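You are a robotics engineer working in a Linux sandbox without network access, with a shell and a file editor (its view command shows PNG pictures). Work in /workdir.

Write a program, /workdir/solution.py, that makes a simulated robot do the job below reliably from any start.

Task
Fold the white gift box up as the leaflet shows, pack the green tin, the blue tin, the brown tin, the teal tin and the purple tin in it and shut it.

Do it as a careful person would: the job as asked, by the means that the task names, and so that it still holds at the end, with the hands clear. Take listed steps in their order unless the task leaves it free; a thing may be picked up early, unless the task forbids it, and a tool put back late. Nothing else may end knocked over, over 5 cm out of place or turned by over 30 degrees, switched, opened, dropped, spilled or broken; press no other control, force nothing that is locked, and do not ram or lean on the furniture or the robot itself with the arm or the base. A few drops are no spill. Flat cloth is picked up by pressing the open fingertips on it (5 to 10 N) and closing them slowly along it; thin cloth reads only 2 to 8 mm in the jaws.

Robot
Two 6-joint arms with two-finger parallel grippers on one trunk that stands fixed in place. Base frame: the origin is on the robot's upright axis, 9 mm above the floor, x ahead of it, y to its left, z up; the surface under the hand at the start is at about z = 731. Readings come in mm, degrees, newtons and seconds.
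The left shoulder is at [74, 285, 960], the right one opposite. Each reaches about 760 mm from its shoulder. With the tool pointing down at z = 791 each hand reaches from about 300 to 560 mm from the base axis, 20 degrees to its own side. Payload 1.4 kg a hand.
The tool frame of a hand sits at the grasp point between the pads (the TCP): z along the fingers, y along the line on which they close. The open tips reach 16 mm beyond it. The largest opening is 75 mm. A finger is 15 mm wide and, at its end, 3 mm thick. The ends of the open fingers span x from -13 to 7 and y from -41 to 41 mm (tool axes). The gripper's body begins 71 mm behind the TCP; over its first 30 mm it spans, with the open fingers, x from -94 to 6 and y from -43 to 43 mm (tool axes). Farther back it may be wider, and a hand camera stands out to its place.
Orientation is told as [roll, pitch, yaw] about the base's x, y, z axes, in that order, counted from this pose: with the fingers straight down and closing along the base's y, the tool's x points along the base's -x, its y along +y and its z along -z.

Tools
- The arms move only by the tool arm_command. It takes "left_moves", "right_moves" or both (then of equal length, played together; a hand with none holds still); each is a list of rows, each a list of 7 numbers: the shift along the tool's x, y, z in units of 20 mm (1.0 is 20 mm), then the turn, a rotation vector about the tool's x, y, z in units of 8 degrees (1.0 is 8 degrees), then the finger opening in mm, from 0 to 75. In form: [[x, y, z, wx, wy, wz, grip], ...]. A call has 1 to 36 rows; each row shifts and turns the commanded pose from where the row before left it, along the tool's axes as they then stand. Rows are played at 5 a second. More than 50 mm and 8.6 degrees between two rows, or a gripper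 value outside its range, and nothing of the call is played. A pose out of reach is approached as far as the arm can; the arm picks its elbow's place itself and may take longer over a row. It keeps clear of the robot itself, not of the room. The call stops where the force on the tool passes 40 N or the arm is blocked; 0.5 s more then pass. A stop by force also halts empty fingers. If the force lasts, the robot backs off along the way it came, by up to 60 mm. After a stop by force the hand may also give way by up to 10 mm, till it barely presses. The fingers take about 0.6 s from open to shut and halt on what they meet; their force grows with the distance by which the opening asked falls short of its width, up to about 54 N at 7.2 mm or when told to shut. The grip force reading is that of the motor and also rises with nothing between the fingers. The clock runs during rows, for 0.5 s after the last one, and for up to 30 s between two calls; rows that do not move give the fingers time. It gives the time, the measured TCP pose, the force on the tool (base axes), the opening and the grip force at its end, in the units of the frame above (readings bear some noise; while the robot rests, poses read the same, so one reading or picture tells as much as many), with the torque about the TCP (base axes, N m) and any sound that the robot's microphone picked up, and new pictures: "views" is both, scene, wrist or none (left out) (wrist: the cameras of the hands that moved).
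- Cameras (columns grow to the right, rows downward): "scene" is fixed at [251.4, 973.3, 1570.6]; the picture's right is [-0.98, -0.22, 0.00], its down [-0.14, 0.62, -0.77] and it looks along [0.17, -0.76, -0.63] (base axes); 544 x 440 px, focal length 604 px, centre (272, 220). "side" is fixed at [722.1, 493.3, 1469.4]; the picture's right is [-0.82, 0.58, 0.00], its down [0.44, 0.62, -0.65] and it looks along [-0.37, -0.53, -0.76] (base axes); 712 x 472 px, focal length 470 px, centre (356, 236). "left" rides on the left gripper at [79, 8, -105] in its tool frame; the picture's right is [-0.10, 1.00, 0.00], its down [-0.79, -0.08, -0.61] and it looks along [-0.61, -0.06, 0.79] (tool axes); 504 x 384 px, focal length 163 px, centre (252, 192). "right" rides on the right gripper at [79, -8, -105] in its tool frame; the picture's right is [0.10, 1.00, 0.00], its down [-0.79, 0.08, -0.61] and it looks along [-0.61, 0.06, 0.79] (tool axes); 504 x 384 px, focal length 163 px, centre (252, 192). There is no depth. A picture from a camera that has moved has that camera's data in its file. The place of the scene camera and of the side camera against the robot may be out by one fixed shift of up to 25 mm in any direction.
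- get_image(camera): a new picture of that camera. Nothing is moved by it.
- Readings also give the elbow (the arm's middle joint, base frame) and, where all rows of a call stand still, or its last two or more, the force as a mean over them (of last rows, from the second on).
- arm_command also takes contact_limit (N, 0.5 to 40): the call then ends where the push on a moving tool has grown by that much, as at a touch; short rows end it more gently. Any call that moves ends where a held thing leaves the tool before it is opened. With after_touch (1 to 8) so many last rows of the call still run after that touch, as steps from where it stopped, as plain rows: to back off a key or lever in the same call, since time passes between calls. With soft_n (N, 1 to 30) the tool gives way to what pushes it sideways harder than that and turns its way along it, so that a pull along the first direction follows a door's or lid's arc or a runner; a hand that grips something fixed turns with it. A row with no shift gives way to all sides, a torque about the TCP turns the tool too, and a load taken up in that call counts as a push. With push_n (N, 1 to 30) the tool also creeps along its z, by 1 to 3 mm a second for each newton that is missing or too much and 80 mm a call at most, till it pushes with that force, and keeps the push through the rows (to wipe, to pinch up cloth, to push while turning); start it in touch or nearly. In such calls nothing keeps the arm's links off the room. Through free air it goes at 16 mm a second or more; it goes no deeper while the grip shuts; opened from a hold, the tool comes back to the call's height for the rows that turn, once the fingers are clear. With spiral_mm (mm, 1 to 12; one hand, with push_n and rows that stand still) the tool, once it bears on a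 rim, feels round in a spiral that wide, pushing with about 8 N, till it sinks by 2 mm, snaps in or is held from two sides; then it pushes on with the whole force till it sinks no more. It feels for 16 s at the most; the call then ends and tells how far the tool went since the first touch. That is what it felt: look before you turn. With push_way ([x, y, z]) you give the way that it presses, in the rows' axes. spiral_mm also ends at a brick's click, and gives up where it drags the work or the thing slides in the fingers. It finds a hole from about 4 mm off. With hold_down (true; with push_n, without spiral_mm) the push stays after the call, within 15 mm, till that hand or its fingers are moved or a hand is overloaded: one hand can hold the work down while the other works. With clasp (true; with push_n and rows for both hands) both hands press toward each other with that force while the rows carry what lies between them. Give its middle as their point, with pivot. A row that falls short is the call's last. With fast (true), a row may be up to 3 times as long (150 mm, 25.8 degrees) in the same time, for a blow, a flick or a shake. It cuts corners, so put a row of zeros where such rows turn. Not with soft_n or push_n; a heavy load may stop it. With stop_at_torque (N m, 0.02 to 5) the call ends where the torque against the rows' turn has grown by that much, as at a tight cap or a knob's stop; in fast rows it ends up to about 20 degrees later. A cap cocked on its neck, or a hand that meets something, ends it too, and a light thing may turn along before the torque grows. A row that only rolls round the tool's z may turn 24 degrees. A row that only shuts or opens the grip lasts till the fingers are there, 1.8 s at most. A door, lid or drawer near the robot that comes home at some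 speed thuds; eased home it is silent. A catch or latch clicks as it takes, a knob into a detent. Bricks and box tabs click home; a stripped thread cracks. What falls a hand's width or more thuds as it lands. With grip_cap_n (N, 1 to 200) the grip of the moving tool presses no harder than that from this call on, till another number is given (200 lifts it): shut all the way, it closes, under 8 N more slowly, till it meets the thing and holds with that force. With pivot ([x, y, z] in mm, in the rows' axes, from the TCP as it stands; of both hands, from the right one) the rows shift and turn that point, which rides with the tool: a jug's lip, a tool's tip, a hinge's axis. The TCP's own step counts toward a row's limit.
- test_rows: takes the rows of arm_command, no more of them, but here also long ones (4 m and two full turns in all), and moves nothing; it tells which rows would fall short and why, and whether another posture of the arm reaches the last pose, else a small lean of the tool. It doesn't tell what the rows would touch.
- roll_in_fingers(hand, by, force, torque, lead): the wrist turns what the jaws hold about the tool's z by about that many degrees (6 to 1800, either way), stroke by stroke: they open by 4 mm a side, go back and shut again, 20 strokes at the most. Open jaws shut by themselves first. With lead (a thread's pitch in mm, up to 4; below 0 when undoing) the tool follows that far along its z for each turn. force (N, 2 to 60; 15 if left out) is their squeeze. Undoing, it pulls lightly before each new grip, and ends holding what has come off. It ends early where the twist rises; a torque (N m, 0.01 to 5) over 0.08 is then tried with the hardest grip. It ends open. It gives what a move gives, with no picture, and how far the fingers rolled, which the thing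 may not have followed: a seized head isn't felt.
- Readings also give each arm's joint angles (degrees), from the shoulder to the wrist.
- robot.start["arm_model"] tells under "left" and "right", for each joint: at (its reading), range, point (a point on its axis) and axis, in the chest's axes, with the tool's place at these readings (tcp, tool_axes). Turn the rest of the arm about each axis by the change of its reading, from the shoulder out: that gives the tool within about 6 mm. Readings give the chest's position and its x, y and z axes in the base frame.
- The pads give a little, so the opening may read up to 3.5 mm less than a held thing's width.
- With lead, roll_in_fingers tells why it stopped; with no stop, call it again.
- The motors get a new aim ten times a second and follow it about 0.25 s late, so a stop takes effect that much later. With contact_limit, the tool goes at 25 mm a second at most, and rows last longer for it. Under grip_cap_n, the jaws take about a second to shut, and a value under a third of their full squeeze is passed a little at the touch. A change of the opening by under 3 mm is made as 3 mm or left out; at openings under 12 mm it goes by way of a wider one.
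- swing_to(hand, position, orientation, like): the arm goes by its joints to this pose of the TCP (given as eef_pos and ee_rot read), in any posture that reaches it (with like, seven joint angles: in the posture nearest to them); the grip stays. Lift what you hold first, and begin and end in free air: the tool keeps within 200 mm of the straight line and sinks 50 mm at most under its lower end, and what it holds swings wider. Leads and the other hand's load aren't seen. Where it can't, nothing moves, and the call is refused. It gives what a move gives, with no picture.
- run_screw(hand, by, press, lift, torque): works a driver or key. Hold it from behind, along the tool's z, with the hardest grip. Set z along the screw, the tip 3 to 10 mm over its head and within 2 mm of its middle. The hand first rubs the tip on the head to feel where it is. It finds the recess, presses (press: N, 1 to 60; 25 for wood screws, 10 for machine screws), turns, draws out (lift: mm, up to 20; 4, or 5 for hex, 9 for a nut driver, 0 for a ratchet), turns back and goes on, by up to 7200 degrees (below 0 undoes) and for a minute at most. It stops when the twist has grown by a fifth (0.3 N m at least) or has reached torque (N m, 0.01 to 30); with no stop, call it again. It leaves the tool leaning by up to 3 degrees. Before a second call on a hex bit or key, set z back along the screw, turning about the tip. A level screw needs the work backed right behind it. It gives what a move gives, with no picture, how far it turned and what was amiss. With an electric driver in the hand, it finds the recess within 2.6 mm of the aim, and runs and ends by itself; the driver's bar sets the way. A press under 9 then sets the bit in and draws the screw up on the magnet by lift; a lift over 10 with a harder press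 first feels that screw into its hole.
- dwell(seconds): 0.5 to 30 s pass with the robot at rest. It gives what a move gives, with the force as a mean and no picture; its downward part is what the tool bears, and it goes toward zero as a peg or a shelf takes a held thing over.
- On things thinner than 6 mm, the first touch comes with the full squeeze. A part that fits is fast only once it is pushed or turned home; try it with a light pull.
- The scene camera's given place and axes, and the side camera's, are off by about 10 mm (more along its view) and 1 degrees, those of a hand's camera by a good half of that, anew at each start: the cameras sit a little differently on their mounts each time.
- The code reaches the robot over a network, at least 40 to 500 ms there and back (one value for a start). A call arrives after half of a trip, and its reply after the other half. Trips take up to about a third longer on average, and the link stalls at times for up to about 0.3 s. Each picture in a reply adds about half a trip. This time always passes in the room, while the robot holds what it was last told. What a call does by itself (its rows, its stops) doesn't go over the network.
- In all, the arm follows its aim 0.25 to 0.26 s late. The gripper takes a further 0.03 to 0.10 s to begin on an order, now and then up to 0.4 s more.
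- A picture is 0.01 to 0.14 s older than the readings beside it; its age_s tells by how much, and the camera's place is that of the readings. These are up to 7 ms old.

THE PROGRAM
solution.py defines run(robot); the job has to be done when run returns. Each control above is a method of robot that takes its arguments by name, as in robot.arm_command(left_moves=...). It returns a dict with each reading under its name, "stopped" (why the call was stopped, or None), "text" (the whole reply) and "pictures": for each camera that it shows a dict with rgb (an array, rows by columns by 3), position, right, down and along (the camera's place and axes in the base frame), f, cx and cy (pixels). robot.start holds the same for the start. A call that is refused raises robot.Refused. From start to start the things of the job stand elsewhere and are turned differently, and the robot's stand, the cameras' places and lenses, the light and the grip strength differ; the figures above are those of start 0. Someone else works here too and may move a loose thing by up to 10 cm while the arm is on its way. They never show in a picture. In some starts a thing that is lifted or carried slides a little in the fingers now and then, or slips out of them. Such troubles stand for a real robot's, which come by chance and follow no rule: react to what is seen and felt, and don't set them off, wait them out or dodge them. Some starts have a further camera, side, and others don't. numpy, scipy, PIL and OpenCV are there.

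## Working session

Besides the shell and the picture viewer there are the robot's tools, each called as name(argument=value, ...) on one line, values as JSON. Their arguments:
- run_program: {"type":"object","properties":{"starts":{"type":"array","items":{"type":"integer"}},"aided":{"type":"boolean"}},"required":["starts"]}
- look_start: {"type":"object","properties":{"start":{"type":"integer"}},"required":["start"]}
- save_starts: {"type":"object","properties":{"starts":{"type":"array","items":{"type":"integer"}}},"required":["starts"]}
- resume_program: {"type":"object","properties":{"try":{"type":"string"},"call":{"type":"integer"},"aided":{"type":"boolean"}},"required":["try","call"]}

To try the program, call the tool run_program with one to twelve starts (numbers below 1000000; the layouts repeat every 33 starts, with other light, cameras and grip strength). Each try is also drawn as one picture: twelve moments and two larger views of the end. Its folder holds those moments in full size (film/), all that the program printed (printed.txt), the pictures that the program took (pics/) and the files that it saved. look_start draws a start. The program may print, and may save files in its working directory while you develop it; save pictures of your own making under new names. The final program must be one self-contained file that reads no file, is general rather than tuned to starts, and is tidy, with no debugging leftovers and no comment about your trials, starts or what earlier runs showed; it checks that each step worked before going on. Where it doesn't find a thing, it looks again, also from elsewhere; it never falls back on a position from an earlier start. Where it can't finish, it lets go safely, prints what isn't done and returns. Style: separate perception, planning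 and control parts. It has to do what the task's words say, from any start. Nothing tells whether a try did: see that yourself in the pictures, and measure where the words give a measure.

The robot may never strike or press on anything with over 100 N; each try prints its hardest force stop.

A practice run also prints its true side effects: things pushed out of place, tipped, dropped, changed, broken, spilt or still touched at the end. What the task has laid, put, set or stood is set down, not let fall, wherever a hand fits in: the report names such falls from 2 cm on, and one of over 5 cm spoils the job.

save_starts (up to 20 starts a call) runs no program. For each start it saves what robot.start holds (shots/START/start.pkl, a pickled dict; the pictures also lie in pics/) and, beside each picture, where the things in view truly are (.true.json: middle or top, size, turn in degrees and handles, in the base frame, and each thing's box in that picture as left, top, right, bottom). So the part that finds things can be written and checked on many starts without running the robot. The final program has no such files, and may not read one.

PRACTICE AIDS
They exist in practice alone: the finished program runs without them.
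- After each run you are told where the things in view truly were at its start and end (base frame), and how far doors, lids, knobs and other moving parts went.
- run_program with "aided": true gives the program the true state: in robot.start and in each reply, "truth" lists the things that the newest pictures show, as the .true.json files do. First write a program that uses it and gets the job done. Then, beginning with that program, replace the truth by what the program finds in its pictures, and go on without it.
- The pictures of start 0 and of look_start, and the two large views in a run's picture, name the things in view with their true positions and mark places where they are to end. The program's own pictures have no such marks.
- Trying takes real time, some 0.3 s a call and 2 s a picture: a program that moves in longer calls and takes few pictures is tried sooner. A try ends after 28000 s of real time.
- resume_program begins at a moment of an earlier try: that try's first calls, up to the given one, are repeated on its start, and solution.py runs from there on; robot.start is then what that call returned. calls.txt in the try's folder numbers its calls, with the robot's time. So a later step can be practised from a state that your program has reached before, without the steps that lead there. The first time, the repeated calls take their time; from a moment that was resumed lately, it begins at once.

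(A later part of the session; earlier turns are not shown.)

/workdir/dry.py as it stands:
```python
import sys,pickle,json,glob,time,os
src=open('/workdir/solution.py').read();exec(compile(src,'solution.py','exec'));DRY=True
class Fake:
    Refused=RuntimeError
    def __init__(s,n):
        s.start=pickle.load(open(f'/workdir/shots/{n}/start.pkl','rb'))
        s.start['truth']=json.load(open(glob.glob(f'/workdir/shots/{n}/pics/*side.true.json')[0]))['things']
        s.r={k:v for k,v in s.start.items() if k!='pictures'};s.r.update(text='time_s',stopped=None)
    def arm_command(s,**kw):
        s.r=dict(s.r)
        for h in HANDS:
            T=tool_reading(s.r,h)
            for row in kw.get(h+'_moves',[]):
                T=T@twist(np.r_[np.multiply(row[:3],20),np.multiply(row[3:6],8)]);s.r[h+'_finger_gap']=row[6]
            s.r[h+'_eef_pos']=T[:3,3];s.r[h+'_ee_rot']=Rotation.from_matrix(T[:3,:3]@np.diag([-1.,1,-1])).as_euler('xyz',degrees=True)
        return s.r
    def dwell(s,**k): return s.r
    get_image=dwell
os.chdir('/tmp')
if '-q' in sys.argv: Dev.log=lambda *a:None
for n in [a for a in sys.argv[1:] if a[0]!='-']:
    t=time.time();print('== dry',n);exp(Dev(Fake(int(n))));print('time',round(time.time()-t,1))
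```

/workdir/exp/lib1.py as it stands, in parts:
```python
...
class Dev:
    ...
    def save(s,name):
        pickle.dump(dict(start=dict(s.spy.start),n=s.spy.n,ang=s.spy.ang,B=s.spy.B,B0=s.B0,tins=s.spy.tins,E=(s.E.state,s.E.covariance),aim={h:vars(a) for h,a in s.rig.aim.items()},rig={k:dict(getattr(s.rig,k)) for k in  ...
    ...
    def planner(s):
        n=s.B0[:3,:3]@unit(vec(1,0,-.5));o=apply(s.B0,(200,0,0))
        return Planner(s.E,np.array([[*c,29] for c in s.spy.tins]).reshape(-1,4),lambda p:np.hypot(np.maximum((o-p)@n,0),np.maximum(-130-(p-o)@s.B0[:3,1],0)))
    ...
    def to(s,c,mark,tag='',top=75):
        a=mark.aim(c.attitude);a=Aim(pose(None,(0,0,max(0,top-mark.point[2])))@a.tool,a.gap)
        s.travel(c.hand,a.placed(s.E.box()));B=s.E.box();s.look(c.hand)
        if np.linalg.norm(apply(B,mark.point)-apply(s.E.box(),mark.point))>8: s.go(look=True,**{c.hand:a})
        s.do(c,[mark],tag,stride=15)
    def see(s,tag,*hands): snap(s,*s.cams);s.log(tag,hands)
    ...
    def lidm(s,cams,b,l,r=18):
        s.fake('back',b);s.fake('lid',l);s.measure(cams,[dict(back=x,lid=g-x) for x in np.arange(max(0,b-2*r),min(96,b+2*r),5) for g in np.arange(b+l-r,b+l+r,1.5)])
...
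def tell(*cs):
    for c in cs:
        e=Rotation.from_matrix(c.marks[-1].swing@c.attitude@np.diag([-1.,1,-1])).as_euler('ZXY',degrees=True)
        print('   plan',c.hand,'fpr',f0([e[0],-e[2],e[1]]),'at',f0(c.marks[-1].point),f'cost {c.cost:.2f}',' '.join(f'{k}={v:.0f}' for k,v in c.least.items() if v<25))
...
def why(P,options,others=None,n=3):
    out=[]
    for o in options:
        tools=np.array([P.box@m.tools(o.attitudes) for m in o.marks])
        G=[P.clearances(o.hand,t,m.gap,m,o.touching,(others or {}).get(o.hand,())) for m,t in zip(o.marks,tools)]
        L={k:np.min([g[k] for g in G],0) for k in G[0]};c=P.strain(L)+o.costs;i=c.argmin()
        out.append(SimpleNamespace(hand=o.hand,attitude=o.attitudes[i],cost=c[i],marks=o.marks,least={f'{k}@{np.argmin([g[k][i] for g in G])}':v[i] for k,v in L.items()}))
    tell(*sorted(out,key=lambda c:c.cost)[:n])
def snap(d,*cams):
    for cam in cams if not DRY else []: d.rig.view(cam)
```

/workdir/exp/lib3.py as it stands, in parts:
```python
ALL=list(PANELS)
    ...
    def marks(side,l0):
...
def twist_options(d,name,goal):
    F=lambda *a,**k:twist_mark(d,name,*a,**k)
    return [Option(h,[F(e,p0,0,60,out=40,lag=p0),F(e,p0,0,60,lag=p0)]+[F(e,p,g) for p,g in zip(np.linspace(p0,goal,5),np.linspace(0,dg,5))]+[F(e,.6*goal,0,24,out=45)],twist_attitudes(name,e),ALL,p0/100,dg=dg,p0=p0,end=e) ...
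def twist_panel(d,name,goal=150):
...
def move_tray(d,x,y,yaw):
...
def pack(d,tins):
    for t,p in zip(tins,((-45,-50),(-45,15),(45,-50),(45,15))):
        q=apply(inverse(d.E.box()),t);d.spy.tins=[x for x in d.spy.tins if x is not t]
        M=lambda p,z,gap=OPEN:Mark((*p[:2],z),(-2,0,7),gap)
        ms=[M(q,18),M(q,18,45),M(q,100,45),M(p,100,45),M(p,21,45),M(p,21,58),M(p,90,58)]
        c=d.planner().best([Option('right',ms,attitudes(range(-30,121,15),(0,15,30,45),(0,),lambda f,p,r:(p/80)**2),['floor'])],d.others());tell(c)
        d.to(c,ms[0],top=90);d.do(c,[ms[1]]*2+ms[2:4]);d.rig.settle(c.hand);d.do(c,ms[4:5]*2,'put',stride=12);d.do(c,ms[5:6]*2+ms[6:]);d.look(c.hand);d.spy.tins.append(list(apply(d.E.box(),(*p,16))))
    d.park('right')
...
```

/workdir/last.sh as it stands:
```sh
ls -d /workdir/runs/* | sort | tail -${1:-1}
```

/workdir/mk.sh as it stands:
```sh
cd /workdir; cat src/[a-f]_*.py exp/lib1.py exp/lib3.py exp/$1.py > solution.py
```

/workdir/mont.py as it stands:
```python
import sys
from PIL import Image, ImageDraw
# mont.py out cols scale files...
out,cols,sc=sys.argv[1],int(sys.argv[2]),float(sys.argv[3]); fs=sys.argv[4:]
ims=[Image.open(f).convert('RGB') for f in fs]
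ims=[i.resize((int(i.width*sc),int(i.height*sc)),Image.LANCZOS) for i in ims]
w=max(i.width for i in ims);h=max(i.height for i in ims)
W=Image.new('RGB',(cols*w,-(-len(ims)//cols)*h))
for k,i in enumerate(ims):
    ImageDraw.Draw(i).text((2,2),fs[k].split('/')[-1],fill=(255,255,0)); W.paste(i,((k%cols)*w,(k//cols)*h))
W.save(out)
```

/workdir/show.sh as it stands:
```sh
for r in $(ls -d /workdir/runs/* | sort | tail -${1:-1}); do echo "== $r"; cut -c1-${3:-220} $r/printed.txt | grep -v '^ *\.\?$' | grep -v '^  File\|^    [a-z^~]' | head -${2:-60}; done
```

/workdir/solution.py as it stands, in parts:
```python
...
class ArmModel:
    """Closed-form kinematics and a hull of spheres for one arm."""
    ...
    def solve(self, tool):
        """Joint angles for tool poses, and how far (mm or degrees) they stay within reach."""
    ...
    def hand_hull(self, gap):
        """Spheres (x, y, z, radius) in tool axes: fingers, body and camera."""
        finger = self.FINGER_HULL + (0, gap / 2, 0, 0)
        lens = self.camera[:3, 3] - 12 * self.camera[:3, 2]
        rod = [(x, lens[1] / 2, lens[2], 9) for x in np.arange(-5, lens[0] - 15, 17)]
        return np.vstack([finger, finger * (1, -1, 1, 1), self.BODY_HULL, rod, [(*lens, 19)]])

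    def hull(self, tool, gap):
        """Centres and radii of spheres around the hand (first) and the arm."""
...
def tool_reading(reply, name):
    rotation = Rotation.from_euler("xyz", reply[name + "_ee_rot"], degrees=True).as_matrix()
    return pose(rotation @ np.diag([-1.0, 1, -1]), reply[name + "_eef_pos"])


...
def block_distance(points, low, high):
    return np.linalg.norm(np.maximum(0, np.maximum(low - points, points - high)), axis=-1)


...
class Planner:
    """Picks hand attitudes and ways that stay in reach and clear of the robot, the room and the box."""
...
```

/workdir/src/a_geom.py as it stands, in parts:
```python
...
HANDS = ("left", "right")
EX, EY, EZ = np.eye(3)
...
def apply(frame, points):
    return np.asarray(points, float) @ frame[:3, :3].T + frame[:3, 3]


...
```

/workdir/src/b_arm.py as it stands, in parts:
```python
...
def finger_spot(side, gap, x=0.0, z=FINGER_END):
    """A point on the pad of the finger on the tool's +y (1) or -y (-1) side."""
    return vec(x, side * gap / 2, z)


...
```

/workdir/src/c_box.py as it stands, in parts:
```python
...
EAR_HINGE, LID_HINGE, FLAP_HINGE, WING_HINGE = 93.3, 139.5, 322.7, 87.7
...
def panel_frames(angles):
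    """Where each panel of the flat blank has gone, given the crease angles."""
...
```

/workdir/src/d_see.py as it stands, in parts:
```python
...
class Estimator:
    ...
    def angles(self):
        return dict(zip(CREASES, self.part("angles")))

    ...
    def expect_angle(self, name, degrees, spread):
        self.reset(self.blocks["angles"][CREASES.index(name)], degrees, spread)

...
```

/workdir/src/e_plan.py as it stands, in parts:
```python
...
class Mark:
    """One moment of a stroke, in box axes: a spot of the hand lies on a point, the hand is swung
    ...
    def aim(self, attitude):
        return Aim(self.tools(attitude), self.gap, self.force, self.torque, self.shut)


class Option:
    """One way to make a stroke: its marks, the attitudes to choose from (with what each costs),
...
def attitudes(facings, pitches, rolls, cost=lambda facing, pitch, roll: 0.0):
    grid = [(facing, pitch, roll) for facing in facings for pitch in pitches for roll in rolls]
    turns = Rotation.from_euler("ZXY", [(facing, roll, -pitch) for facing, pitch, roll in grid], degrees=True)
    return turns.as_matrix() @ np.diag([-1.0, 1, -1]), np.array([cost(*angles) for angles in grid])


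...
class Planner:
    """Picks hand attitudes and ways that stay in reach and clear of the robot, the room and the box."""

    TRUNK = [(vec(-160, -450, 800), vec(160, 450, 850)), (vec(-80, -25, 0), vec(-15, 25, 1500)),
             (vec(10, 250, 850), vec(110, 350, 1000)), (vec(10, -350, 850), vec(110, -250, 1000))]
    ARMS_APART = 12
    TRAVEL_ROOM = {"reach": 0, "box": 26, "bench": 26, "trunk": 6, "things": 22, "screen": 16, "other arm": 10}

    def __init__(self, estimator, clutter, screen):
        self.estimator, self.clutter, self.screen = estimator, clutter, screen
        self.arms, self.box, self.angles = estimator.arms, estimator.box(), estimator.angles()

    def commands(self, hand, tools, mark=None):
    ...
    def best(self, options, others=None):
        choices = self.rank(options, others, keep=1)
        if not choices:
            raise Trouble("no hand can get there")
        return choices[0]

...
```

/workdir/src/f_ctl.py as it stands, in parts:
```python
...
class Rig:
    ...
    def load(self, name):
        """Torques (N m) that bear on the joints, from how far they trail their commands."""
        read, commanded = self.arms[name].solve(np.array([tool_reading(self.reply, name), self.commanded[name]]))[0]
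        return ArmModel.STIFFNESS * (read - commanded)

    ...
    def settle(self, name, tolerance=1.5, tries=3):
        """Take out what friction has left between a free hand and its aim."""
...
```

View /workdir/runs/052_start5/film.png

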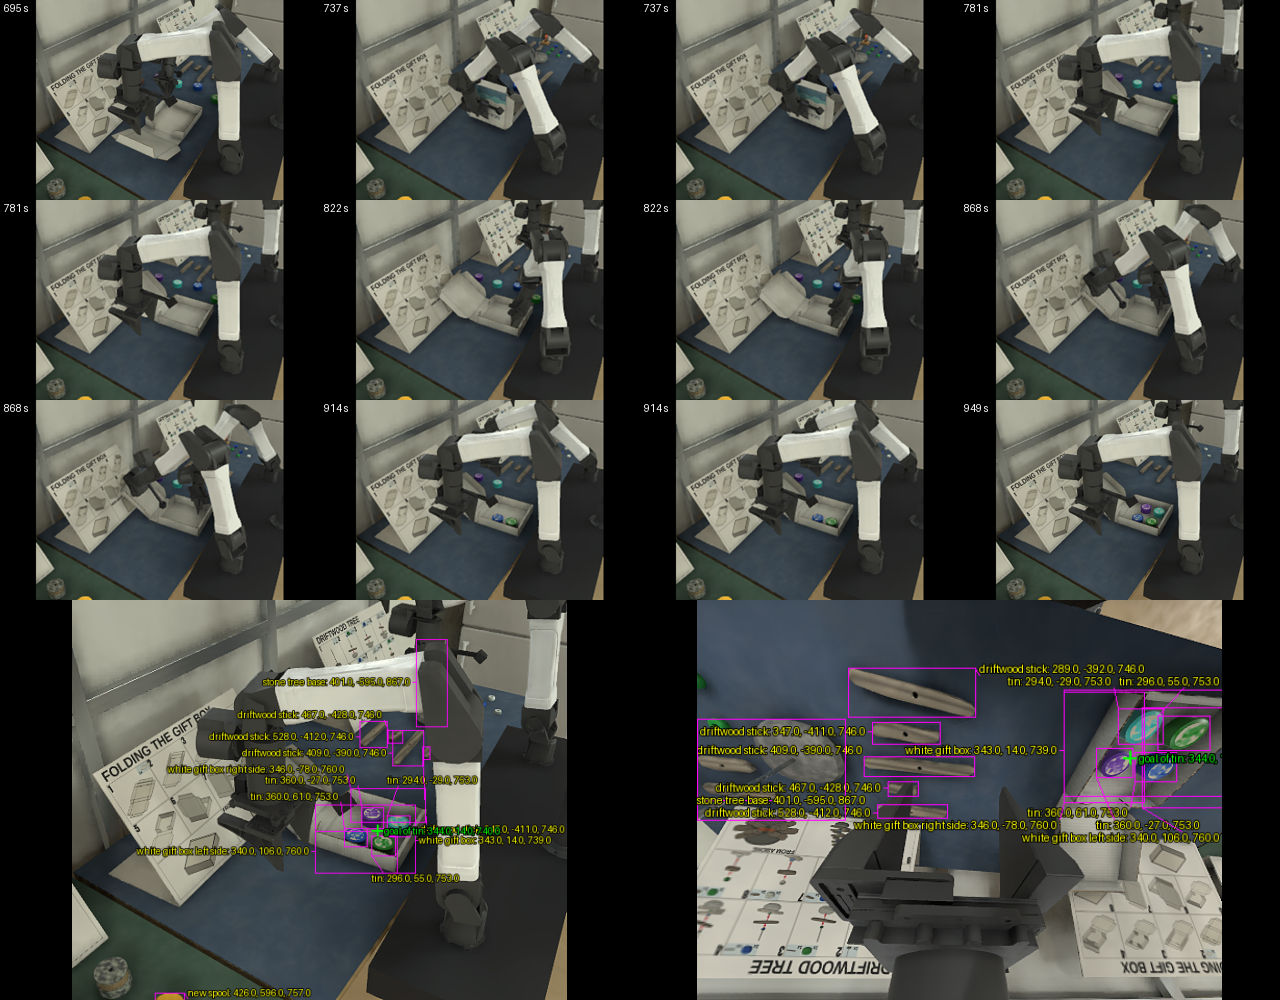

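```bash
cd /workdir && python3 - <<'E'
import json,glob
t=json.load(open(glob.glob('shots/5/pics/*side.true.json')[0]))
for x in t['things']: print(json.dumps(x)[:420])
print({k:v for k,v in t.items() if k!='things'})
E
```

```text
{"name": "white gift box", "centre": [378.0, 47.0, 739.0], "size": [183.0, 193.0, 3.0], "yaw": -2.0, "tilt": 0, "foot_top_z": [737.0, 740.0], "box": [324, 242, 399, 290]}
{"name": "tin", "centre": [264.0, -175.0, 750.0], "size": [50.0, 50.0, 26.0], "yaw": 125.0, "tilt": 0, "foot_top_z": [737.0, 763.0]}
{"name": "white gift box inside", "top": [378.0, 49.0, 740.0], "size": [156.0, 156.0], "yaw": -2.0}
{"name": "tin", "centre": [385.0, -234.0, 750.0], "size": [50.0, 50.0, 26.0], "yaw": 14.0, "tilt": 0, "foot_top_z": [737.0, 763.0], "box": [389, 214, 403, 227]}
{"name": "tin", "centre": [685.0, -129.0, 750.0], "size": [50.0, 50.0, 26.0], "yaw": 140.0, "tilt": 0, "foot_top_z": [737.0, 763.0], "box": [305, 207, 316, 220]}
{"name": "tin", "centre": [490.0, -208.0, 750.0], "size": [50.0, 50.0, 26.0], "yaw": -169.0, "tilt": 0, "foot_top_z": [737.0, 763.0], "box": [360, 210, 373, 223]}
{"name": "tin", "centre": [610.0, -216.0, 750.0], "size": [50.0, 50.0, 26.0], "yaw": -102.0, "tilt": 0, "foot_top_z": [737.0, 763.0], "box": [332, 202, 345, 214]}
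{"name": "white gift box left side", "centre": [265.0, 51.0, 739.0], "moves": "turns", "axis": [0.03, 1.0, 0.0], "pivot": [287.0, 50.0, 739.0], "now": 0.0, "shut_open": [90.0, 0.0], "box": [374, 258, 410, 294]}
{"name": "white gift box left front ear", "centre": [262.0, -69.0, 739.0], "handles": [[270.0, -90.0, 739.0]], "moves": "turns", "axis": [-1.0, 0.03, 0.0], "pivot": [262.0, -42.0, 739.0], "now": 0.0, "shut_open": [90.0, 0.0], "box": [400, 250, 412, 262]}
{"name": "white gift box left back ear", "centre": [269.0, 169.0, 739.0], "handles": [[279.0, 186.0, 739.0]], "moves": "turns", "axis": [1.0, -0.03, 0.0], "pivot": [268.0, 144.0, 739.0], "now": 0.0, "shut_open": [90.0, 0.0], "box": [367, 289, 385, 301]}
{"name": "white gift box front wall", "centre": [375.0, -71.0, 739.0], "moves": "turns", "axis": [-1.0, 0.03, 0.0], "pivot": [375.0, -49.0, 739.0], "now": -0.0, "shut_open": [90.0, 0.0], "box": [353, 236, 406, 258]}
{"name": "white gift box inner wall", "centre": [373.0, -120.0, 739.0], "handles": [[373.0, -133.0, 739.0]], "moves": "turns", "axis": [-1.0, 0.03, 0.0], "pivot": [374.0, -99.0, 739.0], "now": 0.0, "shut_open": [90.0, 0.0], "box": [360, 230, 410, 251]}
{"name": "white gift box wall top", "centre": [374.0, -96.0, 739.0], "moves": "turns", "axis": [-1.0, 0.03, 0.0], "pivot": [374.0, -92.0, 739.0], "now": 0.0, "shut_open": [90.0, 0.0], "box": [359, 236, 405, 251]}
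{"name": "white gift box back wall", "centre": [382.0, 166.0, 739.0], "moves": "turns", "axis": [1.0, -0.03, 0.0], "pivot": [381.0, 144.0, 739.0], "now": -0.0, "shut_open": [90.0, 0.0], "box": [317, 272, 373, 298]}
{"name": "white gift box right side", "centre": [491.0, 44.0, 739.0], "moves": "turns", "axis": [-0.03, -1.0, 0.0], "pivot": [470.0, 44.0, 739.0], "now": 0.0, "shut_open": [90.0, 0.0], "box": [313, 239, 352, 272]}
{"name": "driftwood stick", "centre": [289.0, -392.0, 746.0], "size": [185.0, 26.0, 17.0], "yaw": -97.0, "tilt": 0, "foot_top_z": [737.0, 754.0], "box": [432, 197, 450, 216]}
{'time_s': 0.0}
```

```bash
cd /workdir && sed -i "s/for dg in ((-12,0) if name=='flap' else (15,30))/for dg in ((4,) if name=='flap' else (15,30))/" exp/lib3.py && cat > exp/e25.py <<'E'
RESUME=('048_start5','back')
def exp(d):
    d.E.expect_angle('back',43,1);d.E.expect_angle('lid',20,1)
    twist_panel(d,'flap',105);d.E.expect_angle('flap',60,2);d.save('flap')
    move_tray(d,340,20,-90);d.lidm(HANDS,43,20);d.save('turned')
    for n,g in (('wing+',125),('wing-',125)): twist_panel(d,n,g);d.E.expect_angle(n,74,2)
    d.save('wings')
    pack(d,sorted(d.spy.tins)[:4]);d.see('end','left');d.save('packed')
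E
./mk.sh e25; python3 dry.py -q 5
```

```text
== dry 5
   plan left fpr [-0 60 36] at [-48 201 209] cost 1.07 reach=6 box=12 trunk=5
   plan right fpr [-0 -0 0] at [0 -45 3] cost 0.02 box=17
   dg,p0 4 0
CKPT flap 254
   plan right fpr [90 -0 0] at [-92 -40 18] cost 0.09 reach=24
CKPT turned 260
   plan right fpr [103 54 7] at [92 174 156] cost 0.33 reach=16 box=11 other arm=0
   plan left fpr [-0 20 25] at [45 -20 3] cost 0.44 box=9 trunk=24
   dg,p0 15 20
   plan left fpr [77 54 -7] at [-92 174 156] cost 0.34 reach=15 box=11 other arm=11
   plan right fpr [30 -0 12] at [45 -20 3] cost 0.62 reach=15 box=3
   dg,p0 15 20
CKPT wings 287
   plan right fpr [45 -0 0] at [-45 -50 90] cost 0.58 reach=19 box=7 trunk=10
   plan right fpr [60 -0 0] at [-45 15 90] cost 0.21 reach=18 box=9 things=17
   plan right fpr [120 -0 0] at [45 -50 90] cost 0.22 reach=17 box=9 things=22
   plan right fpr [60 30 0] at [45 15 90] cost 0.40 box=10 things=11
CKPT packed 319
time 4.5
```

resume_program(try="048_start5", call=240, aided=true)

```text
start 5: the program ran to its end; ended at 664 s after 5 calls; force stops 0; side effects: glass box is still touched; picture: runs/054_start5/film.png
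truly, at the start (base frame, mm): white gift box middle [378.0, 47.0, 739.0], turned -2.0 degrees; tin middle [264.0, -175.0, 750.0], turned 125.0 degrees; white gift box inside top [378.0, 49.0, 740.0], turned -2.0 degrees; tin middle [385.0, -234.0, 750.0], turned 14.0 degrees; tin middle [685.0, -129.0, 750.0], turned 140.0 degrees; tin middle [490.0, -208.0, 750.0], turned -169.0 degrees; tin middle [610.0, -216.0, 750.0], turned -102.0 degrees; white gift box left side middle [265.0, 51.0, 739.0], turned to 0.0 degrees (shut 90.0, open 0.0); white gift box left front ear middle [262.0, -69.0, 739.0], turned to 0.0 degrees (shut 90.0, open 0.0); white gift box left back ear middle [269.0, 169.0, 739.0], turned to 0.0 degrees (shut 90.0, open 0.0); white gift box front wall middle [375.0, -71.0, 739.0], turned to -0.0 degrees (shut 90.0, open 0.0); white gift box inner wall middle [373.0, -120.0, 739.0], turned to 0.0 degrees (shut 90.0, open 0.0); white gift box wall top middle [374.0, -96.0, 739.0], turned to 0.0 degrees (shut 90.0, open 0.0); white gift box back wall middle [382.0, 166.0, 739.0], turned to -0.0 degrees (shut 90.0, open 0.0); white gift box right side middle [491.0, 44.0, 739.0], turned to 0.0 degrees (shut 90.0, open 0.0); driftwood stick middle [289.0, -392.0, 746.0], turned -97.0 degrees
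truly, at the end (base frame, mm): white gift box middle [380.0, 54.0, 739.0], turned -2.0 degrees; white gift box inside top [380.0, 56.0, 740.0], turned -2.0 degrees; tin middle [385.0, -234.0, 750.0], turned 14.0 degrees; tin middle [685.0, -129.0, 750.0], turned 140.0 degrees; tin middle [490.0, -208.0, 750.0], turned -169.0 degrees; tin middle [610.0, -216.0, 750.0], turned -102.0 degrees; white gift box inner wall middle [377.0, -36.0, 761.0], turned to 96.0 degrees (shut 90.0, open 0.0); white gift box front wall middle [377.0, -43.0, 760.0], turned to 89.4 degrees (shut 90.0, open 0.0); white gift box wall top middle [377.0, -39.0, 782.0], turned to 83.0 degrees (shut 90.0, open 0.0); white gift box left front ear middle [312.0, -37.0, 761.0], turned to 89.9 degrees (shut 90.0, open 0.0); white gift box right side middle [472.0, 52.0, 760.0], turned to 88.6 degrees (shut 90.0, open 0.0); white gift box left side middle [288.0, 57.0, 760.0], turned to 88.6 degrees (shut 90.0, open 0.0); white gift box lid flap middle [386.0, 275.0, 945.0], turned to -0.6 degrees (shut 90.0, open 0.0); white gift box left lid wing middle [281.0, 228.0, 852.0], turned to 1.3 degrees (shut 90.0, open 0.0); white gift box right back ear middle [450.0, 148.0, 761.0], turned to 84.4 degrees (shut 90.0, open 0.0); white gift box left back ear middle [315.0, 152.0, 761.0], turned to 84.4 degrees (shut 90.0, open 0.0)
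truly, parts that move: white gift box left side turns from 90 (shut) to 0 (open) degrees: 0 at the start, 0 to 88.6 on the way, 88.6 at the end; white gift box left front ear turns from 90 (shut) to 0 (open) degrees: 0 at the start, 0 to 89.9 on the way, 89.9 at the end; white gift box left back ear turns from 90 (shut) to 0 (open) degrees: 0 at the start, 0 to 84.4 on the way, 84.4 at the end; white gift box front wall turns from 90 (shut) to 0 (open) degrees: -0 at the start, -0 to 89.4 on the way, 89.4 at the end; white gift box inner wall turns from 90 (shut) to 0 (open) degrees: 0 at the start, 0 to 96 on the way, 96 at the end; white gift box wall top turns from 90 (shut) to 0 (open) degrees: 0 at the start, 0 to 83 on the way, 83 at the end; white gift box back wall turns from 90 (shut) to 0 (open) degrees: -0 at the start, -0 to 42.4 on the way, 42.4 at the end; white gift box right side turns from 90 (shut) to 0 (open) degrees: 0 at the start, 0 to 88.6 on the way, 88.6 at the end
                                                                                                                                                                                                                                                                                                                                                                                                                                                                                                                                                                                                                                                                                                                                                                                                                                                                                                                                                                                                                                                                                                                                                                                                                                                                                                                                                                                                                                                  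                                                                                                                                                                                                                                                                                                                                                                                                                                                                                                                                                                                                                                                                                                                                                                                                                                                                                                                                                                                                                                                                                                                                                .
```

```bash
cd /workdir && ./show.sh 1 70 170
```

```text
== /workdir/runs/054_start5
   plan left fpr [-0 60 36] at [-48 201 209] cost 1.07 reach=6 box=12 trunk=5
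   plan right fpr [-0 -0 0] at [0 -45 3] cost 0.02 box=17
   dg,p0 4 0
244 hold | r aim[2 -45 3] at[1 -43 4] F[0 0 15] g0.0/44 [380 54 739 -2 0] 
   !! 245 ["left : row 15 (row 15: the arm would meet the robot's body; short by 7.0 mm and 3.0 degree"]
avel s.rig.play({h:[Aim(x,aim.gap) for x in t[2::3]]+[aim]}) File "solution.py", line 1032, in play raise Trouble(self.reply["stopped"] or "a pose was out of reach") <run
```

```bash
cd /workdir && cat dev.py | head -40; python3 - <<'E'
import pickle
exec(open('solution.py').read())
st,calls=pickle.load(open('runs/054_start5/calls.pkl','rb'))
r=calls[-1][2];print(r['text'][:1500])
arm=ArmModel('left',st);T=tool_reading(r,'left');c,rad=arm.hull(T,75);n=len(arm.hand_hull(75))
print(arm.solve(T))
print(np.c_[c,rad][n-8:].round(0))
for b in Planner.TRUNK:
    g=block_distance(c,*b)-rad;print(b,g.argmin()-n,g.min(), g[:n+3].min())
E
```

```text
import pickle,sys,glob,json,time
for f in sorted(glob.glob('/workdir/src/*.py')): exec(compile(open(f).read(),f,'exec'))
np.set_printoptions(suppress=True,precision=1,linewidth=200)
def draw_last(E,k=2):
    v,hid,o,fits=E.last
    I=cv2.resize(v.rgb[...,::-1],None,fx=k,fy=k,interpolation=cv2.INTER_CUBIC)
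    for p,f,c in zip(o.pixels,fits,o.on_card):
        cv2.circle(I,tuple(int(round(x)) for x in (p+.5)*k-.5),1,((255,200,0) if c else (0,255,0)) if f else ((255,0,255) if c else (0,0,255)),-1)
    return I
def grid(ims,cols,out='/workdir/v/m.png'):
    h=max(i.shape[0] for i in ims);w=max(i.shape[1] for i in ims)
    W=np.zeros((h*-(-len(ims)//cols),w*cols,3),np.uint8)
    for k,i in enumerate(ims): W[k//cols*h:k//cols*h+i.shape[0],k%cols*w:k%cols*w+i.shape[1]]=i
    cv2.imwrite(out,W)
def draw_hull(pic,arms,tools,gaps,k=1.5):
    I=cv2.resize(np.asarray(pic['rgb'])[...,::-1],None,fx=k,fy=k);I=(255*(I/255.)**.6).astype(np.uint8);C=inverse(camera_pose(pic))
    for h in tools:
        c,r=arms[h].hull(tools[h],gaps[h]);c=apply(C,c)
        for p,rr in list(zip(c,r))[28:]:
            if p[2]>50: cv2.circle(I,(int(k*(pic['cx']+pic['f']*p[0]/p[2])),int(k*(pic['cy']+pic['f']*p[1]/p[2]))),int(k*pic['f']*rr/p[2]),(0,255,0) if h=='left' else (0,0,255),1)
    return I
time_s: 663.8
left_eef_pos: [287.5, 295.6, 982.4]
left_ee_rot: [-40.7, -48.9, 31.8]
left_contact_force: [0.2, -0.4, 0.3]
left_wrist_torque: [-0.01, 0.04, 0.03]
left_finger_gap: 60.1
left_grip_force: 0.1
left_joint angles: [-24.8, -50.8, 0.0, 150.7, 27.7, 54.8, 5.7]
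left_elbow: [-107.9, 223.1, 1127.0]
left hand out of reach, approached as far as the arm can: row 15 (row 15: the arm would meet the robot's body; short by 7.0 mm and 3.0 degrees)
right_eef_pos: [379.1, 11.2, 755.9]
right_ee_rot: [0.8, 0.7, -0.1]
right_contact_force: [0.9, 0.3, 17.9]
right_wrist_torque: [-0.03, 0.05, -0.03]
right_finger_gap: 0.0
right_grip_force: 43.0
right_joint angles: [40.2, 59.1, 0.0, 68.1, 52.8, 88.9, 40.4]
right_elbow: [248.0, -141.0, 1096.0]
left joints allow a turn about the tool's z of: [0.0, -120.0]
chest position: [-0.5, -0.2, 959.9]
chest axes: [[1.0, 0.0, 0.0002], [0.0, 1.0, 0.0], [-0.0002, 0.0, 1.0]]
(array([-24.9, -50.6, 150.7,  27.6,  54.6,   5.6]), np.float64(24.32188314152765))
[[ 167.  355. 1103.   32.]
 [ 252.  349. 1093.   18.]
 [ 196.  330. 1041.    9.]
 [ 187.  324. 1028.    9.]
 [ 177.  318. 1015.    9.]
 [ 168.  312. 1003.    9.]
 [ 158.  306.  990.    9.]
 [ 145.  302.  971.   19.]
 [ 211.  370. 1151.   41.]
 [ 161.  347. 1141.   38.]
 [ 121.  328. 1144.   54.]
 [-107.  222. 1127.   55.]
 [ -82.  234. 1169.   82.]
 [  82.  310. 1151.   34.]
 [  44.  292. 1158.   34.]
 [   5.  274. 1164.   42.]
 [ -33.  257. 1171.   49.]
 [ -72.  239. 1178.   56.]
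 [  41.  291.  993.   44.]
 [   4.  274. 1027.   44.]
 [ -33.  257. 1060.   44.]
 [ -70.  240. 1094.   44.]]
(array([-160., -450.,  800.]), array([160., 450., 850.])) 10 99.38503965686732 101.58918982456623
(array([-80., -25.,   0.]), array([ -15.,   25., 1500.])) 4 127.25836510415212 278.3663408439216
(array([ 10., 250., 850.]), array([ 110.,  350., 1000.])) 10 -44.0 16.463169613766098
(array([  10., -350.,  850.]), array([ 110., -250., 1000.])) 4 439.0899055953013 521.420977428935
```

```bash
cd /workdir && ls runs/054_start5/film | tail -4; python3 mont.py v/m.png 2 1.0 runs/054_start5/film/$(ls runs/054_start5/film | grep png | tail -3 | head -1) shots/5/pics/000_side.png
```

```text
08_664s.png
09_664s.png
10_664s.png
11_664s.png
```

View /workdir/v/m.png

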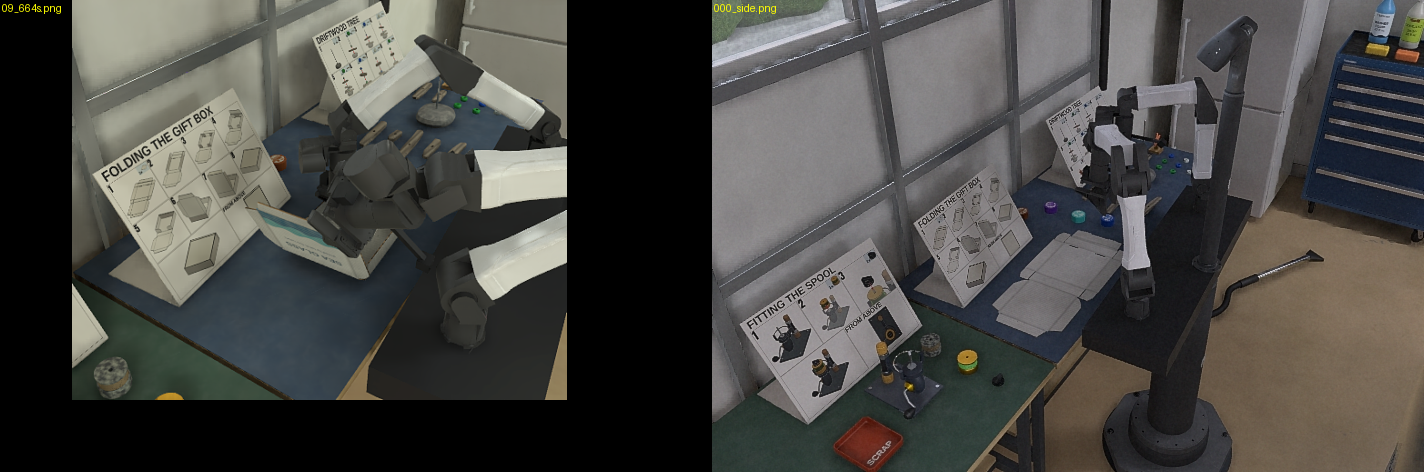

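```bash
cd /workdir && sed -i 's/(vec(10, 250, 850), vec(110, 350, 1000)), (vec(10, -350, 850), vec(110, -250, 1000))/(vec(0, 245, 850), vec(120, 355, 1005)), (vec(0, -355, 850), vec(120, -245, 1005))/' src/e_plan.py && cat > exp/e25.py <<'E'
RESUME=('048_start5','back')
def exp(d):
    d.E.expect_angle('back',43,1);d.E.expect_angle('lid',20,1)
    move_tray(d,400,20,0)
    twist_panel(d,'flap',105);d.E.expect_angle('flap',60,2);d.save('flap')
    move_tray(d,340,20,-90);d.lidm(HANDS,43,20);d.save('turned')
    for n,g in (('wing+',125),('wing-',125)): twist_panel(d,n,g);d.E.expect_angle(n,74,2)
    d.save('wings')
    pack(d,sorted(d.spy.tins)[:4]);d.see('end','left');d.save('packed')
E
./mk.sh e25; python3 dry.py -q 5 | head -5;  sed -i 's/400,20,0/410,0,-15/' exp/e25.py; ./mk.sh e25; python3 dry.py -q 5 | head -5; python3 -c "
import pickle;s=pickle.load(open('/workdir/shots/5/start.pkl','rb'));print(s['arm_model']['left']['range'])"
```

```text
== dry 5
   plan right fpr [-0 -0 0] at [-30 -93 18] cost 0.00 
   plan left fpr [-0 50 36] at [-48 201 209] cost 0.92 reach=2 box=15 trunk=14
   plan right fpr [90 20 0] at [45 -45 3] cost 0.07 box=20
   dg,p0 4 0
== dry 5
   plan right fpr [-0 -0 0] at [-30 -93 18] cost 0.00 
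   plan left fpr [-0 50 36] at [-48 201 209] cost 0.13 reach=14 box=15
   plan right fpr [-0 -0 0] at [0 -45 3] cost 0.02 box=17
   dg,p0 4 0
[[-148.0, 173.0], [-88.0, 118.0], [0.0, 0.0], [2.0, 175.0], [-88.0, 88.0], [2.0, 178.0], [-118.0, 118.0]]
```

resume_program(try="048_start5", call=240, aided=true)

```text
start 5: the program ran to its end; ended at 920 s after 118 calls; force stops 0; side effects: none; picture: runs/055_start5/film.png
truly, at the start (base frame, mm): white gift box middle [378.0, 47.0, 739.0], turned -2.0 degrees; tin middle [264.0, -175.0, 750.0], turned 125.0 degrees; white gift box inside top [378.0, 49.0, 740.0], turned -2.0 degrees; tin middle [385.0, -234.0, 750.0], turned 14.0 degrees; tin middle [685.0, -129.0, 750.0], turned 140.0 degrees; tin middle [490.0, -208.0, 750.0], turned -169.0 degrees; tin middle [610.0, -216.0, 750.0], turned -102.0 degrees; white gift box left side middle [265.0, 51.0, 739.0], turned to 0.0 degrees (shut 90.0, open 0.0); white gift box left front ear middle [262.0, -69.0, 739.0], turned to 0.0 degrees (shut 90.0, open 0.0); white gift box left back ear middle [269.0, 169.0, 739.0], turned to 0.0 degrees (shut 90.0, open 0.0); white gift box front wall middle [375.0, -71.0, 739.0], turned to -0.0 degrees (shut 90.0, open 0.0); white gift box inner wall middle [373.0, -120.0, 739.0], turned to 0.0 degrees (shut 90.0, open 0.0); white gift box wall top middle [374.0, -96.0, 739.0], turned to 0.0 degrees (shut 90.0, open 0.0); white gift box back wall middle [382.0, 166.0, 739.0], turned to -0.0 degrees (shut 90.0, open 0.0); white gift box right side middle [491.0, 44.0, 739.0], turned to 0.0 degrees (shut 90.0, open 0.0); driftwood stick middle [289.0, -392.0, 746.0], turned -97.0 degrees
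truly, at the end (base frame, mm): white gift box middle [340.0, 23.0, 739.0], turned -90.0 degrees; tin middle [291.0, 66.0, 753.0], turned 125.0 degrees; white gift box inside top [341.0, 23.0, 740.0], turned -90.0 degrees; tin middle [357.0, 67.0, 753.0], turned 14.0 degrees; tin middle [289.0, -18.0, 753.0], turned -170.0 degrees; tin middle [358.0, -21.0, 753.0], turned -102.0 degrees; driftwood stick middle [289.0, -392.0, 746.0], turned -97.0 degrees; driftwood stick middle [347.0, -411.0, 746.0], turned -96.0 degrees; driftwood stick middle [409.0, -390.0, 746.0], turned -92.0 degrees; driftwood stick middle [467.0, -428.0, 746.0], turned -100.0 degrees; driftwood stick middle [528.0, -412.0, 746.0], turned -93.0 degrees; white gift box right side middle [340.0, -69.0, 760.0], turned to 88.6 degrees (shut 90.0, open 0.0); drag knob middle [327.0, 603.0, 747.0], turned -94.0 degrees; new spool middle [426.0, 596.0, 757.0], turned 176.0 degrees; white gift box right lid wing middle [508.0, -68.0, 853.0], turned to 73.8 degrees (shut 90.0, open 0.0); stone tree base middle [401.0, -595.0, 867.0], turned -94.0 degrees
truly, parts that move: white gift box left side turns from 90 (shut) to 0 (open) degrees: 0 at the start, 0 to 89.1 on the way, 89.1 at the end; white gift box left front ear turns from 90 (shut) to 0 (open) degrees: 0 at the start, 0 to 89.5 on the way, 89.5 at the end; white gift box left back ear turns from 90 (shut) to 0 (open) degrees: 0 at the start, 0 to 85.9 on the way, 84.2 at the end; white gift box front wall turns from 90 (shut) to 0 (open) degrees: -0 at the start, -0 to 89.4 on the way, 89.4 at the end; white gift box inner wall turns from 90 (shut) to 0 (open) degrees: 0 at the start, 0 to 97.7 on the way, 97.7 at the end; white gift box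 wall top turns from 90 (shut) to 0 (open) degrees: 0 at the start, 0 to 83 on the way, 81.2 at the end; white gift box back wall turns from 90 (shut) to 0 (open) degrees: -0 at the start, -0 to 42.4 on the way, 37.5 at the end; white gift box right side turns from 90 (shut) to 0 (open) degrees: 0 at the start, 0 to 88.6 on the way, 88.6 at the end
                                                                                                                                                                                                                                                                                                                                                                                                                                                                                                                                                                                                                                                                                                                                                                                                                                                                                                                                                                                                                                                                                                                                                                                                                                                                                                                                                                                                                                                                                                                                                                                                                                                                                                                                                                                                                                                                                                                                                                                                                                                                                                                                 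                                                                                                                                                                                                                                                                                                                                                                                                                                                                 .
```

```bash
cd /workdir && ./show.sh 1 70 150 | grep -v quality
```

```text
== /workdir/runs/055_start5
   plan right fpr [-0 -0 0] at [-30 -93 18] cost 0.00 
248 moved | r aim[-30 -90 95] at[-30 -92 95] F[-0 0 -2] g39.6/0 [411 -1 739 -15 0] inner=98 rim=81
   plan left fpr [-0 50 36] at [-48 200 209] cost 0.13 reach=13 box=15
   plan right fpr [-0 -0 0] at [0 -45 3] cost 0.02 box=17
   dg,p0 4 0
253 hold | r aim[2 -45 3] at[-1 -41 4] F[-0 -0 16] g0.0/43 [411 -1 739 -15 0] 
257 in | l aim[-48 220 210] at[-48 216 208] F[4 -1 -4] g60.1/0 [411 -1 739 -15 0] 
258 shut | l aim[-48 220 210] at[-48 216 206] F[5 -2 -5] g2.0/56 [411 -1 739 -15 0] 
260 twist | l aim[-48 181 203] at[-50 182 201] F[2 -0 9] g2.0/56 [411 -1 739 -15 0] lid=28 flap=105
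   meas flap=57>58.0 sc 5 q 0.73 t 0.1
266 off | l aim[-179 347 228] at[-178 341 229] F[-0 0 -3] g74.9/0 [411 -1 739 -15 0] flap=62
CKPT flap 269
   plan right fpr [90 -0 0] at [-92 -40 18] cost 0.06 reach=24
277 moved | r aim[-89 -42 95] at[-88 -41 94] F[-0 -0 -2] g39.9/0 [339 23 739 -90 0] back=40 lid=20
   meas back=27>33.0 lid=34>27.1 sc 89 q 0.85 t 0.7
CKPT turned 280
   plan right fpr [103 51 7] at [92 185 148] cost 0.32 reach=18 box=10 other arm=4
   plan left fpr [-0 -0 25] at [-45 -20 3] cost 0.29 box=9
   dg,p0 15 20
284 hold | l aim[-43 -20 3] at[-46 -19 5] F[0 -2 20] g0.0/43 [339 23 739 -90 0] 
288 in | r aim[104 200 140] at[105 198 139] F[1 -1 1] g60.1/0 [339 23 739 -90 0] 
289 shut | r aim[103 195 142] at[103 195 141] F[1 -0 2] g2.0/56 [339 23 739 -90 0] lid=16 wing+=19
291 twist | r aim[79 152 160] at[82 151 161] F[0 1 -1] g2.0/56 [339 23 739 -90 0] lid=24 wing+=125
   meas wing+=72>72.6 sc 42 q 0.80 t 0.1
297 off | r aim[355 -11 188] at[351 -11 186] F[-0 -0 -4] g74.9/0 [339 23 739 -90 0] back=41 lid=18 wing+=74
   plan left fpr [77 50 -8] at [-92 186 148] cost 0.37 reach=15 box=10 other arm=19
   plan right fpr [90 0 25] at [45 -20 3] cost 0.70 box=3
   dg,p0 15 20
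304 hold | r aim[45 -18 3] at[43 -17 4] F[0 0 16] g0.0/43 [340 23 739 -90 0] 
308 in | l aim[-104 199 140] at[-101 196 135] F[1 1 -1] g59.7/0 [340 23 739 -90 0] 
309 shut | l aim[-103 194 143] at[-101 192 137] F[1 -0 -2] g2.0/56 [340 23 739 -90 0] wing-=20 lid=21
311 twist | l aim[-79 151 161] at[-76 149 155] F[1 1 0] g2.0/56 [340 23 739 -90 0] wing-=125 lid=32
   meas wing-=72>75.8 sc 16 q 0.87 t 0.1
317 off | l aim[-358 -11 228] at[-355 -11 227] F[-0 -0 -4] g74.6/0 [340 23 739 -90 0] back=38 wing-=74
CKPT wings 320
   plan right fpr [45 -0 0] at [-45 -50 90] cost 0.61 reach=19 box=7 trunk=9
326 put | r aim[-46 -51 10] at[-47 -53 11] F[0 -0 1] g48.5/22 [340 23 739 -90 0] 
   plan right fpr [60 -0 0] at [-45 15 90] cost 0.22 reach=17 box=9 things=17
335 put | r aim[-46 13 10] at[-47 11 12] F[0 -0 2] g49.2/28 [340 23 739 -90 0] lid=20
   plan right fpr [120 -0 0] at [45 -50 90] cost 0.22 reach=17 box=9 things=22
344 put | r aim[46 -52 10] at[43 -54 12] F[-0 -0 2] g48.8/27 [340 23 739 -90 0] 
   plan right fpr [75 30 0] at [45 15 90] cost 0.39 box=8 things=18
354 put | r aim[46 18 11] at[45 18 12] F[-0 -1 2] g48.8/27 [340 23 739 -90 0] 
358 end | l aim[-358 -15 228] at[-355 -15 226] F[-1 -0 -4] g74.6/0 [340 23 739 -90 0] 
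CKPT packed 358
```

```bash
cd /workdir && cat >> exp/lib3.py <<'E'
def fork_mark(s,b,l,w,N,gap,out=0,along=140,r=24,down=0):
    n='wing+' if s>0 else 'wing-';a={'wing+':w,'wing-':w,'back':b,'lid':l};fr=panel_frames(a)[n]
    return Mark(apply(fr,(s*(WING_HINGE+r),LID_HINGE+along,0))+s*out*EX,finger_spot(-s,gap,-1),gap,-s*N*EX-down*EZ,angles=a)
def tuck(d,N=4):
    A=d.E.angles();b0,l0=A['back'],A['lid']
    rows=[(b0,l0,74,0,56,25),(b0,l0,74,0,56),(b0,l0,96,N,56),(b0,l0,96,N,56),(50,45,96,N,56),(62,60,96,N,48),(68,65,96,N,42),(76,66,96,N,38),(86,66,96,N,38),(90,70,96,N,38)]
    cs={}
    for h,s in (('left',-1),('right',1)):
        ms=[fork_mark(s,*r) for r in rows]
        o=[Option(h,ms,attitudes([90],(0,10,20,30),[s*45],lambda f,p,r:(p/40)**2),ALL,s=s)]
        try: cs[h]=d.planner().best(o);tell(cs[h])
        except Trouble: why(d.planner(),o);raise
    for h,c in cs.items(): d.to(c,c.marks[0],top=0);d.rig.settle(h)
    def go(*rs,**k):
        d.go('',stride=12,**{h:[fork_mark(c.s,*r,**k).aim(c.attitude) for r in rs] for h,c in cs.items()});d.see(str(rs[-1][:2]),*HANDS)
    go(*rows[1:4])
    for r in rows[4:]: go(r);d.save('t%d'%r[0])
    return cs,go
E
cat > exp/e26.py <<'E'
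RESUME=('055_start5','packed')
def exp(d):
    d.E.expect_angle('back',38,1);d.E.expect_angle('lid',20,1);d.cams=('side','scene')
    cs,go=tuck(d)
    go((90,70,96,4,38),down=3);snap(d,'left','right')
E
./mk.sh e26; python3 dry.py -q 5
```

```text
== dry 5
   plan left fpr [90 10 -45] at [-87 -43 70] cost 0.17 box=17 trunk=25
   plan right fpr [90 10 45] at [87 -43 70] cost 0.16 box=17
CKPT t50 367
CKPT t62 368
CKPT t68 369
CKPT t76 370
CKPT t86 371
CKPT t90 372
time 0.3
```

resume_program(try="055_start5", call=358, aided=true)

```text
start 5: the program ran to its end; ended at 953 s after 35 calls; force stops 0; side effects: none; picture: runs/056_start5/film.png
truly, at the start (base frame, mm): white gift box middle [378.0, 47.0, 739.0], turned -2.0 degrees; tin middle [264.0, -175.0, 750.0], turned 125.0 degrees; white gift box inside top [378.0, 49.0, 740.0], turned -2.0 degrees; tin middle [385.0, -234.0, 750.0], turned 14.0 degrees; tin middle [685.0, -129.0, 750.0], turned 140.0 degrees; tin middle [490.0, -208.0, 750.0], turned -169.0 degrees; tin middle [610.0, -216.0, 750.0], turned -102.0 degrees; white gift box left side middle [265.0, 51.0, 739.0], turned to 0.0 degrees (shut 90.0, open 0.0); white gift box left front ear middle [262.0, -69.0, 739.0], turned to 0.0 degrees (shut 90.0, open 0.0); white gift box left back ear middle [269.0, 169.0, 739.0], turned to 0.0 degrees (shut 90.0, open 0.0); white gift box front wall middle [375.0, -71.0, 739.0], turned to -0.0 degrees (shut 90.0, open 0.0); white gift box inner wall middle [373.0, -120.0, 739.0], turned to 0.0 degrees (shut 90.0, open 0.0); white gift box wall top middle [374.0, -96.0, 739.0], turned to 0.0 degrees (shut 90.0, open 0.0); white gift box back wall middle [382.0, 166.0, 739.0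], turned to -0.0 degrees (shut 90.0, open 0.0); white gift box right side middle [491.0, 44.0, 739.0], turned to 0.0 degrees (shut 90.0, open 0.0); driftwood stick middle [289.0, -392.0, 746.0], turned -97.0 degrees
truly, at the end (base frame, mm): white gift box middle [340.0, 24.0, 739.0], turned -90.0 degrees; tin middle [291.0, 66.0, 753.0], turned 125.0 degrees; white gift box inside top [341.0, 24.0, 740.0], turned -90.0 degrees; tin middle [357.0, 68.0, 753.0], turned 15.0 degrees; tin middle [290.0, -17.0, 753.0], turned -169.0 degrees; tin middle [359.0, -21.0, 753.0], turned -101.0 degrees; white gift box left side middle [339.0, 116.0, 760.0], turned to 89.1 degrees (shut 90.0, open 0.0); white gift box right front ear middle [247.0, -42.0, 761.0], turned to 89.5 degrees (shut 90.0, open 0.0); white gift box right side middle [340.0, -68.0, 760.0], turned to 88.6 degrees (shut 90.0, open 0.0); white gift box wall top middle [246.0, 23.0, 782.0], turned to 81.2 degrees (shut 90.0, open 0.0); white gift box inner wall middle [250.0, 23.0, 762.0], turned to 97.7 degrees (shut 90.0, open 0.0); white gift box front wall middle [243.0, 23.0, 760.0], turned to 89.4 degrees (shut 90.0, open 0.0); white gift box left back ear middle [435.0, 92.0, 760.0], turned to 83.7 degrees (shut 90.0, open 0.0); white gift box right back ear middle [436.0, -43.0, 761.0], turned to 83.1 degrees (shut 90.0, open 0.0); white gift box back wall middle [454.0, 25.0, 751.0], turned to 34.9 degrees (shut 90.0, open 0.0); white gift box right lid wing middle [517.0, -67.0, 848.0], turned to 73.8 degrees (shut 90.0, open 0.0)
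truly, parts that move: white gift box left side turns from 90 (shut) to 0 (open) degrees: 0 at the start, 0 to 89.1 on the way, 89.1 at the end; white gift box left front ear turns from 90 (shut) to 0 (open) degrees: 0 at the start, 0 to 0 on the way, 0 at the end; white gift box left back ear turns from 90 (shut) to 0 (open) degrees: 0 at the start, 0 to 85.9 on the way, 83.7 at the end; white gift box front wall turns from 90 (shut) to 0 (open) degrees: -0 at the start, -0 to 89.4 on the way, 89.4 at the end; white gift box inner wall turns from 90 (shut) to 0 (open) degrees: 0 at the start, 0 to 97.7 on the way, 97.7 at the end; white gift box wall top turns from 90 (shut) to 0 (open) degrees: 0 at the start, 0 to 83 on the way, 81.2 at the end; white gift box back wall turns from 90 (shut) to 0 (open) degrees: -0 at the start, -0 to 43.6 on the way, 34.9 at the end; white gift box right side turns from 90 (shut) to 0 (open) degrees: 0 at the start, 0 to 88.6 on the way, 88.6 at the end
                                                                                                                                                                                                                                                                                                                                                                                                                                                                                                                                                                                                                                                                                                                                                                                                                                                                                                                                                                                                                                                                                                                                                                                                                                                                                                                                                                                                                                                  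                                                                                                                                                                                                                                                                                                                                                                                                                                                                                                                                                                                                                                                                                                                                                                                                                                                                                                                                                                                                                                                                                                                                                .
```

```bash
cd /workdir && ./show.sh 1 70 230 | grep -v quality; python3 mont.py v/m.png 4 0.8 $(ls $(./last.sh)/pics/*scene.png)
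```

```text
== /workdir/runs/056_start5
   plan left fpr [90 10 -45] at [-87 -43 70] cost 0.17 box=17 trunk=25
   plan right fpr [90 10 45] at [87 -43 70] cost 0.16 box=17
370 (np.float64(38.0), np.float64(20.0)) | l aim[-86 183 160] at[-67 176 161] F[2 1 -4] g55.4/0 | r aim[87 183 159] at[67 178 161] F[-0 1 -1] g56.1/0 [340 24 739 -90 0] back=35 lid=18
373 (50, 45) | l aim[-86 87 172] at[-69 83 174] F[2 1 -2] g55.4/0 | r aim[87 87 172] at[68 84 181] F[1 -1 1] g56.1/0 [340 24 739 -90 0] 
CKPT t50 373
376 (62, 60) | l aim[-87 21 145] at[-72 15 147] F[4 1 -4] g49.5/0 | r aim[86 21 146] at[70 20 156] F[-0 -0 1] g46.9/0 [340 24 739 -90 0] 
CKPT t62 376
379 (68, 65) | l aim[-86 -1 128] at[-72 -4 130] F[4 1 -4] g41.2/0 | r aim[86 -1 128] at[71 -4 139] F[-0 -0 0] g40.9/0 [340 24 739 -90 0] 
CKPT t68 379
382 (76, 66) | l aim[-87 -19 110] at[-75 -21 112] F[3 1 -4] g38.0/0 | r aim[87 -19 110] at[73 -19 122] F[1 -0 1] g38.0/0 [340 24 739 -90 0] 
CKPT t76 382
385 (86, 66) | l aim[-87 -36 89] at[-75 -37 90] F[3 1 -4] g38.0/0 | r aim[87 -36 89] at[74 -36 99] F[2 -0 2] g38.0/0 [340 24 739 -90 0] 
CKPT t86 385
388 (90, 70) | l aim[-87 -44 70] at[-78 -45 70] F[2 1 -3] g38.0/0 | r aim[87 -44 70] at[71 -43 81] F[-1 -0 0] g38.0/0 [340 24 739 -90 0] 
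CKPT t90 388
391 (90, 70) | l aim[-87 -44 70] at[-85 -49 59] F[2 1 -2] g38.0/0 | r aim[87 -44 70] at[78 -49 69] F[-2 0 -1] g38.0/0 [340 24 739 -90 0] 
```

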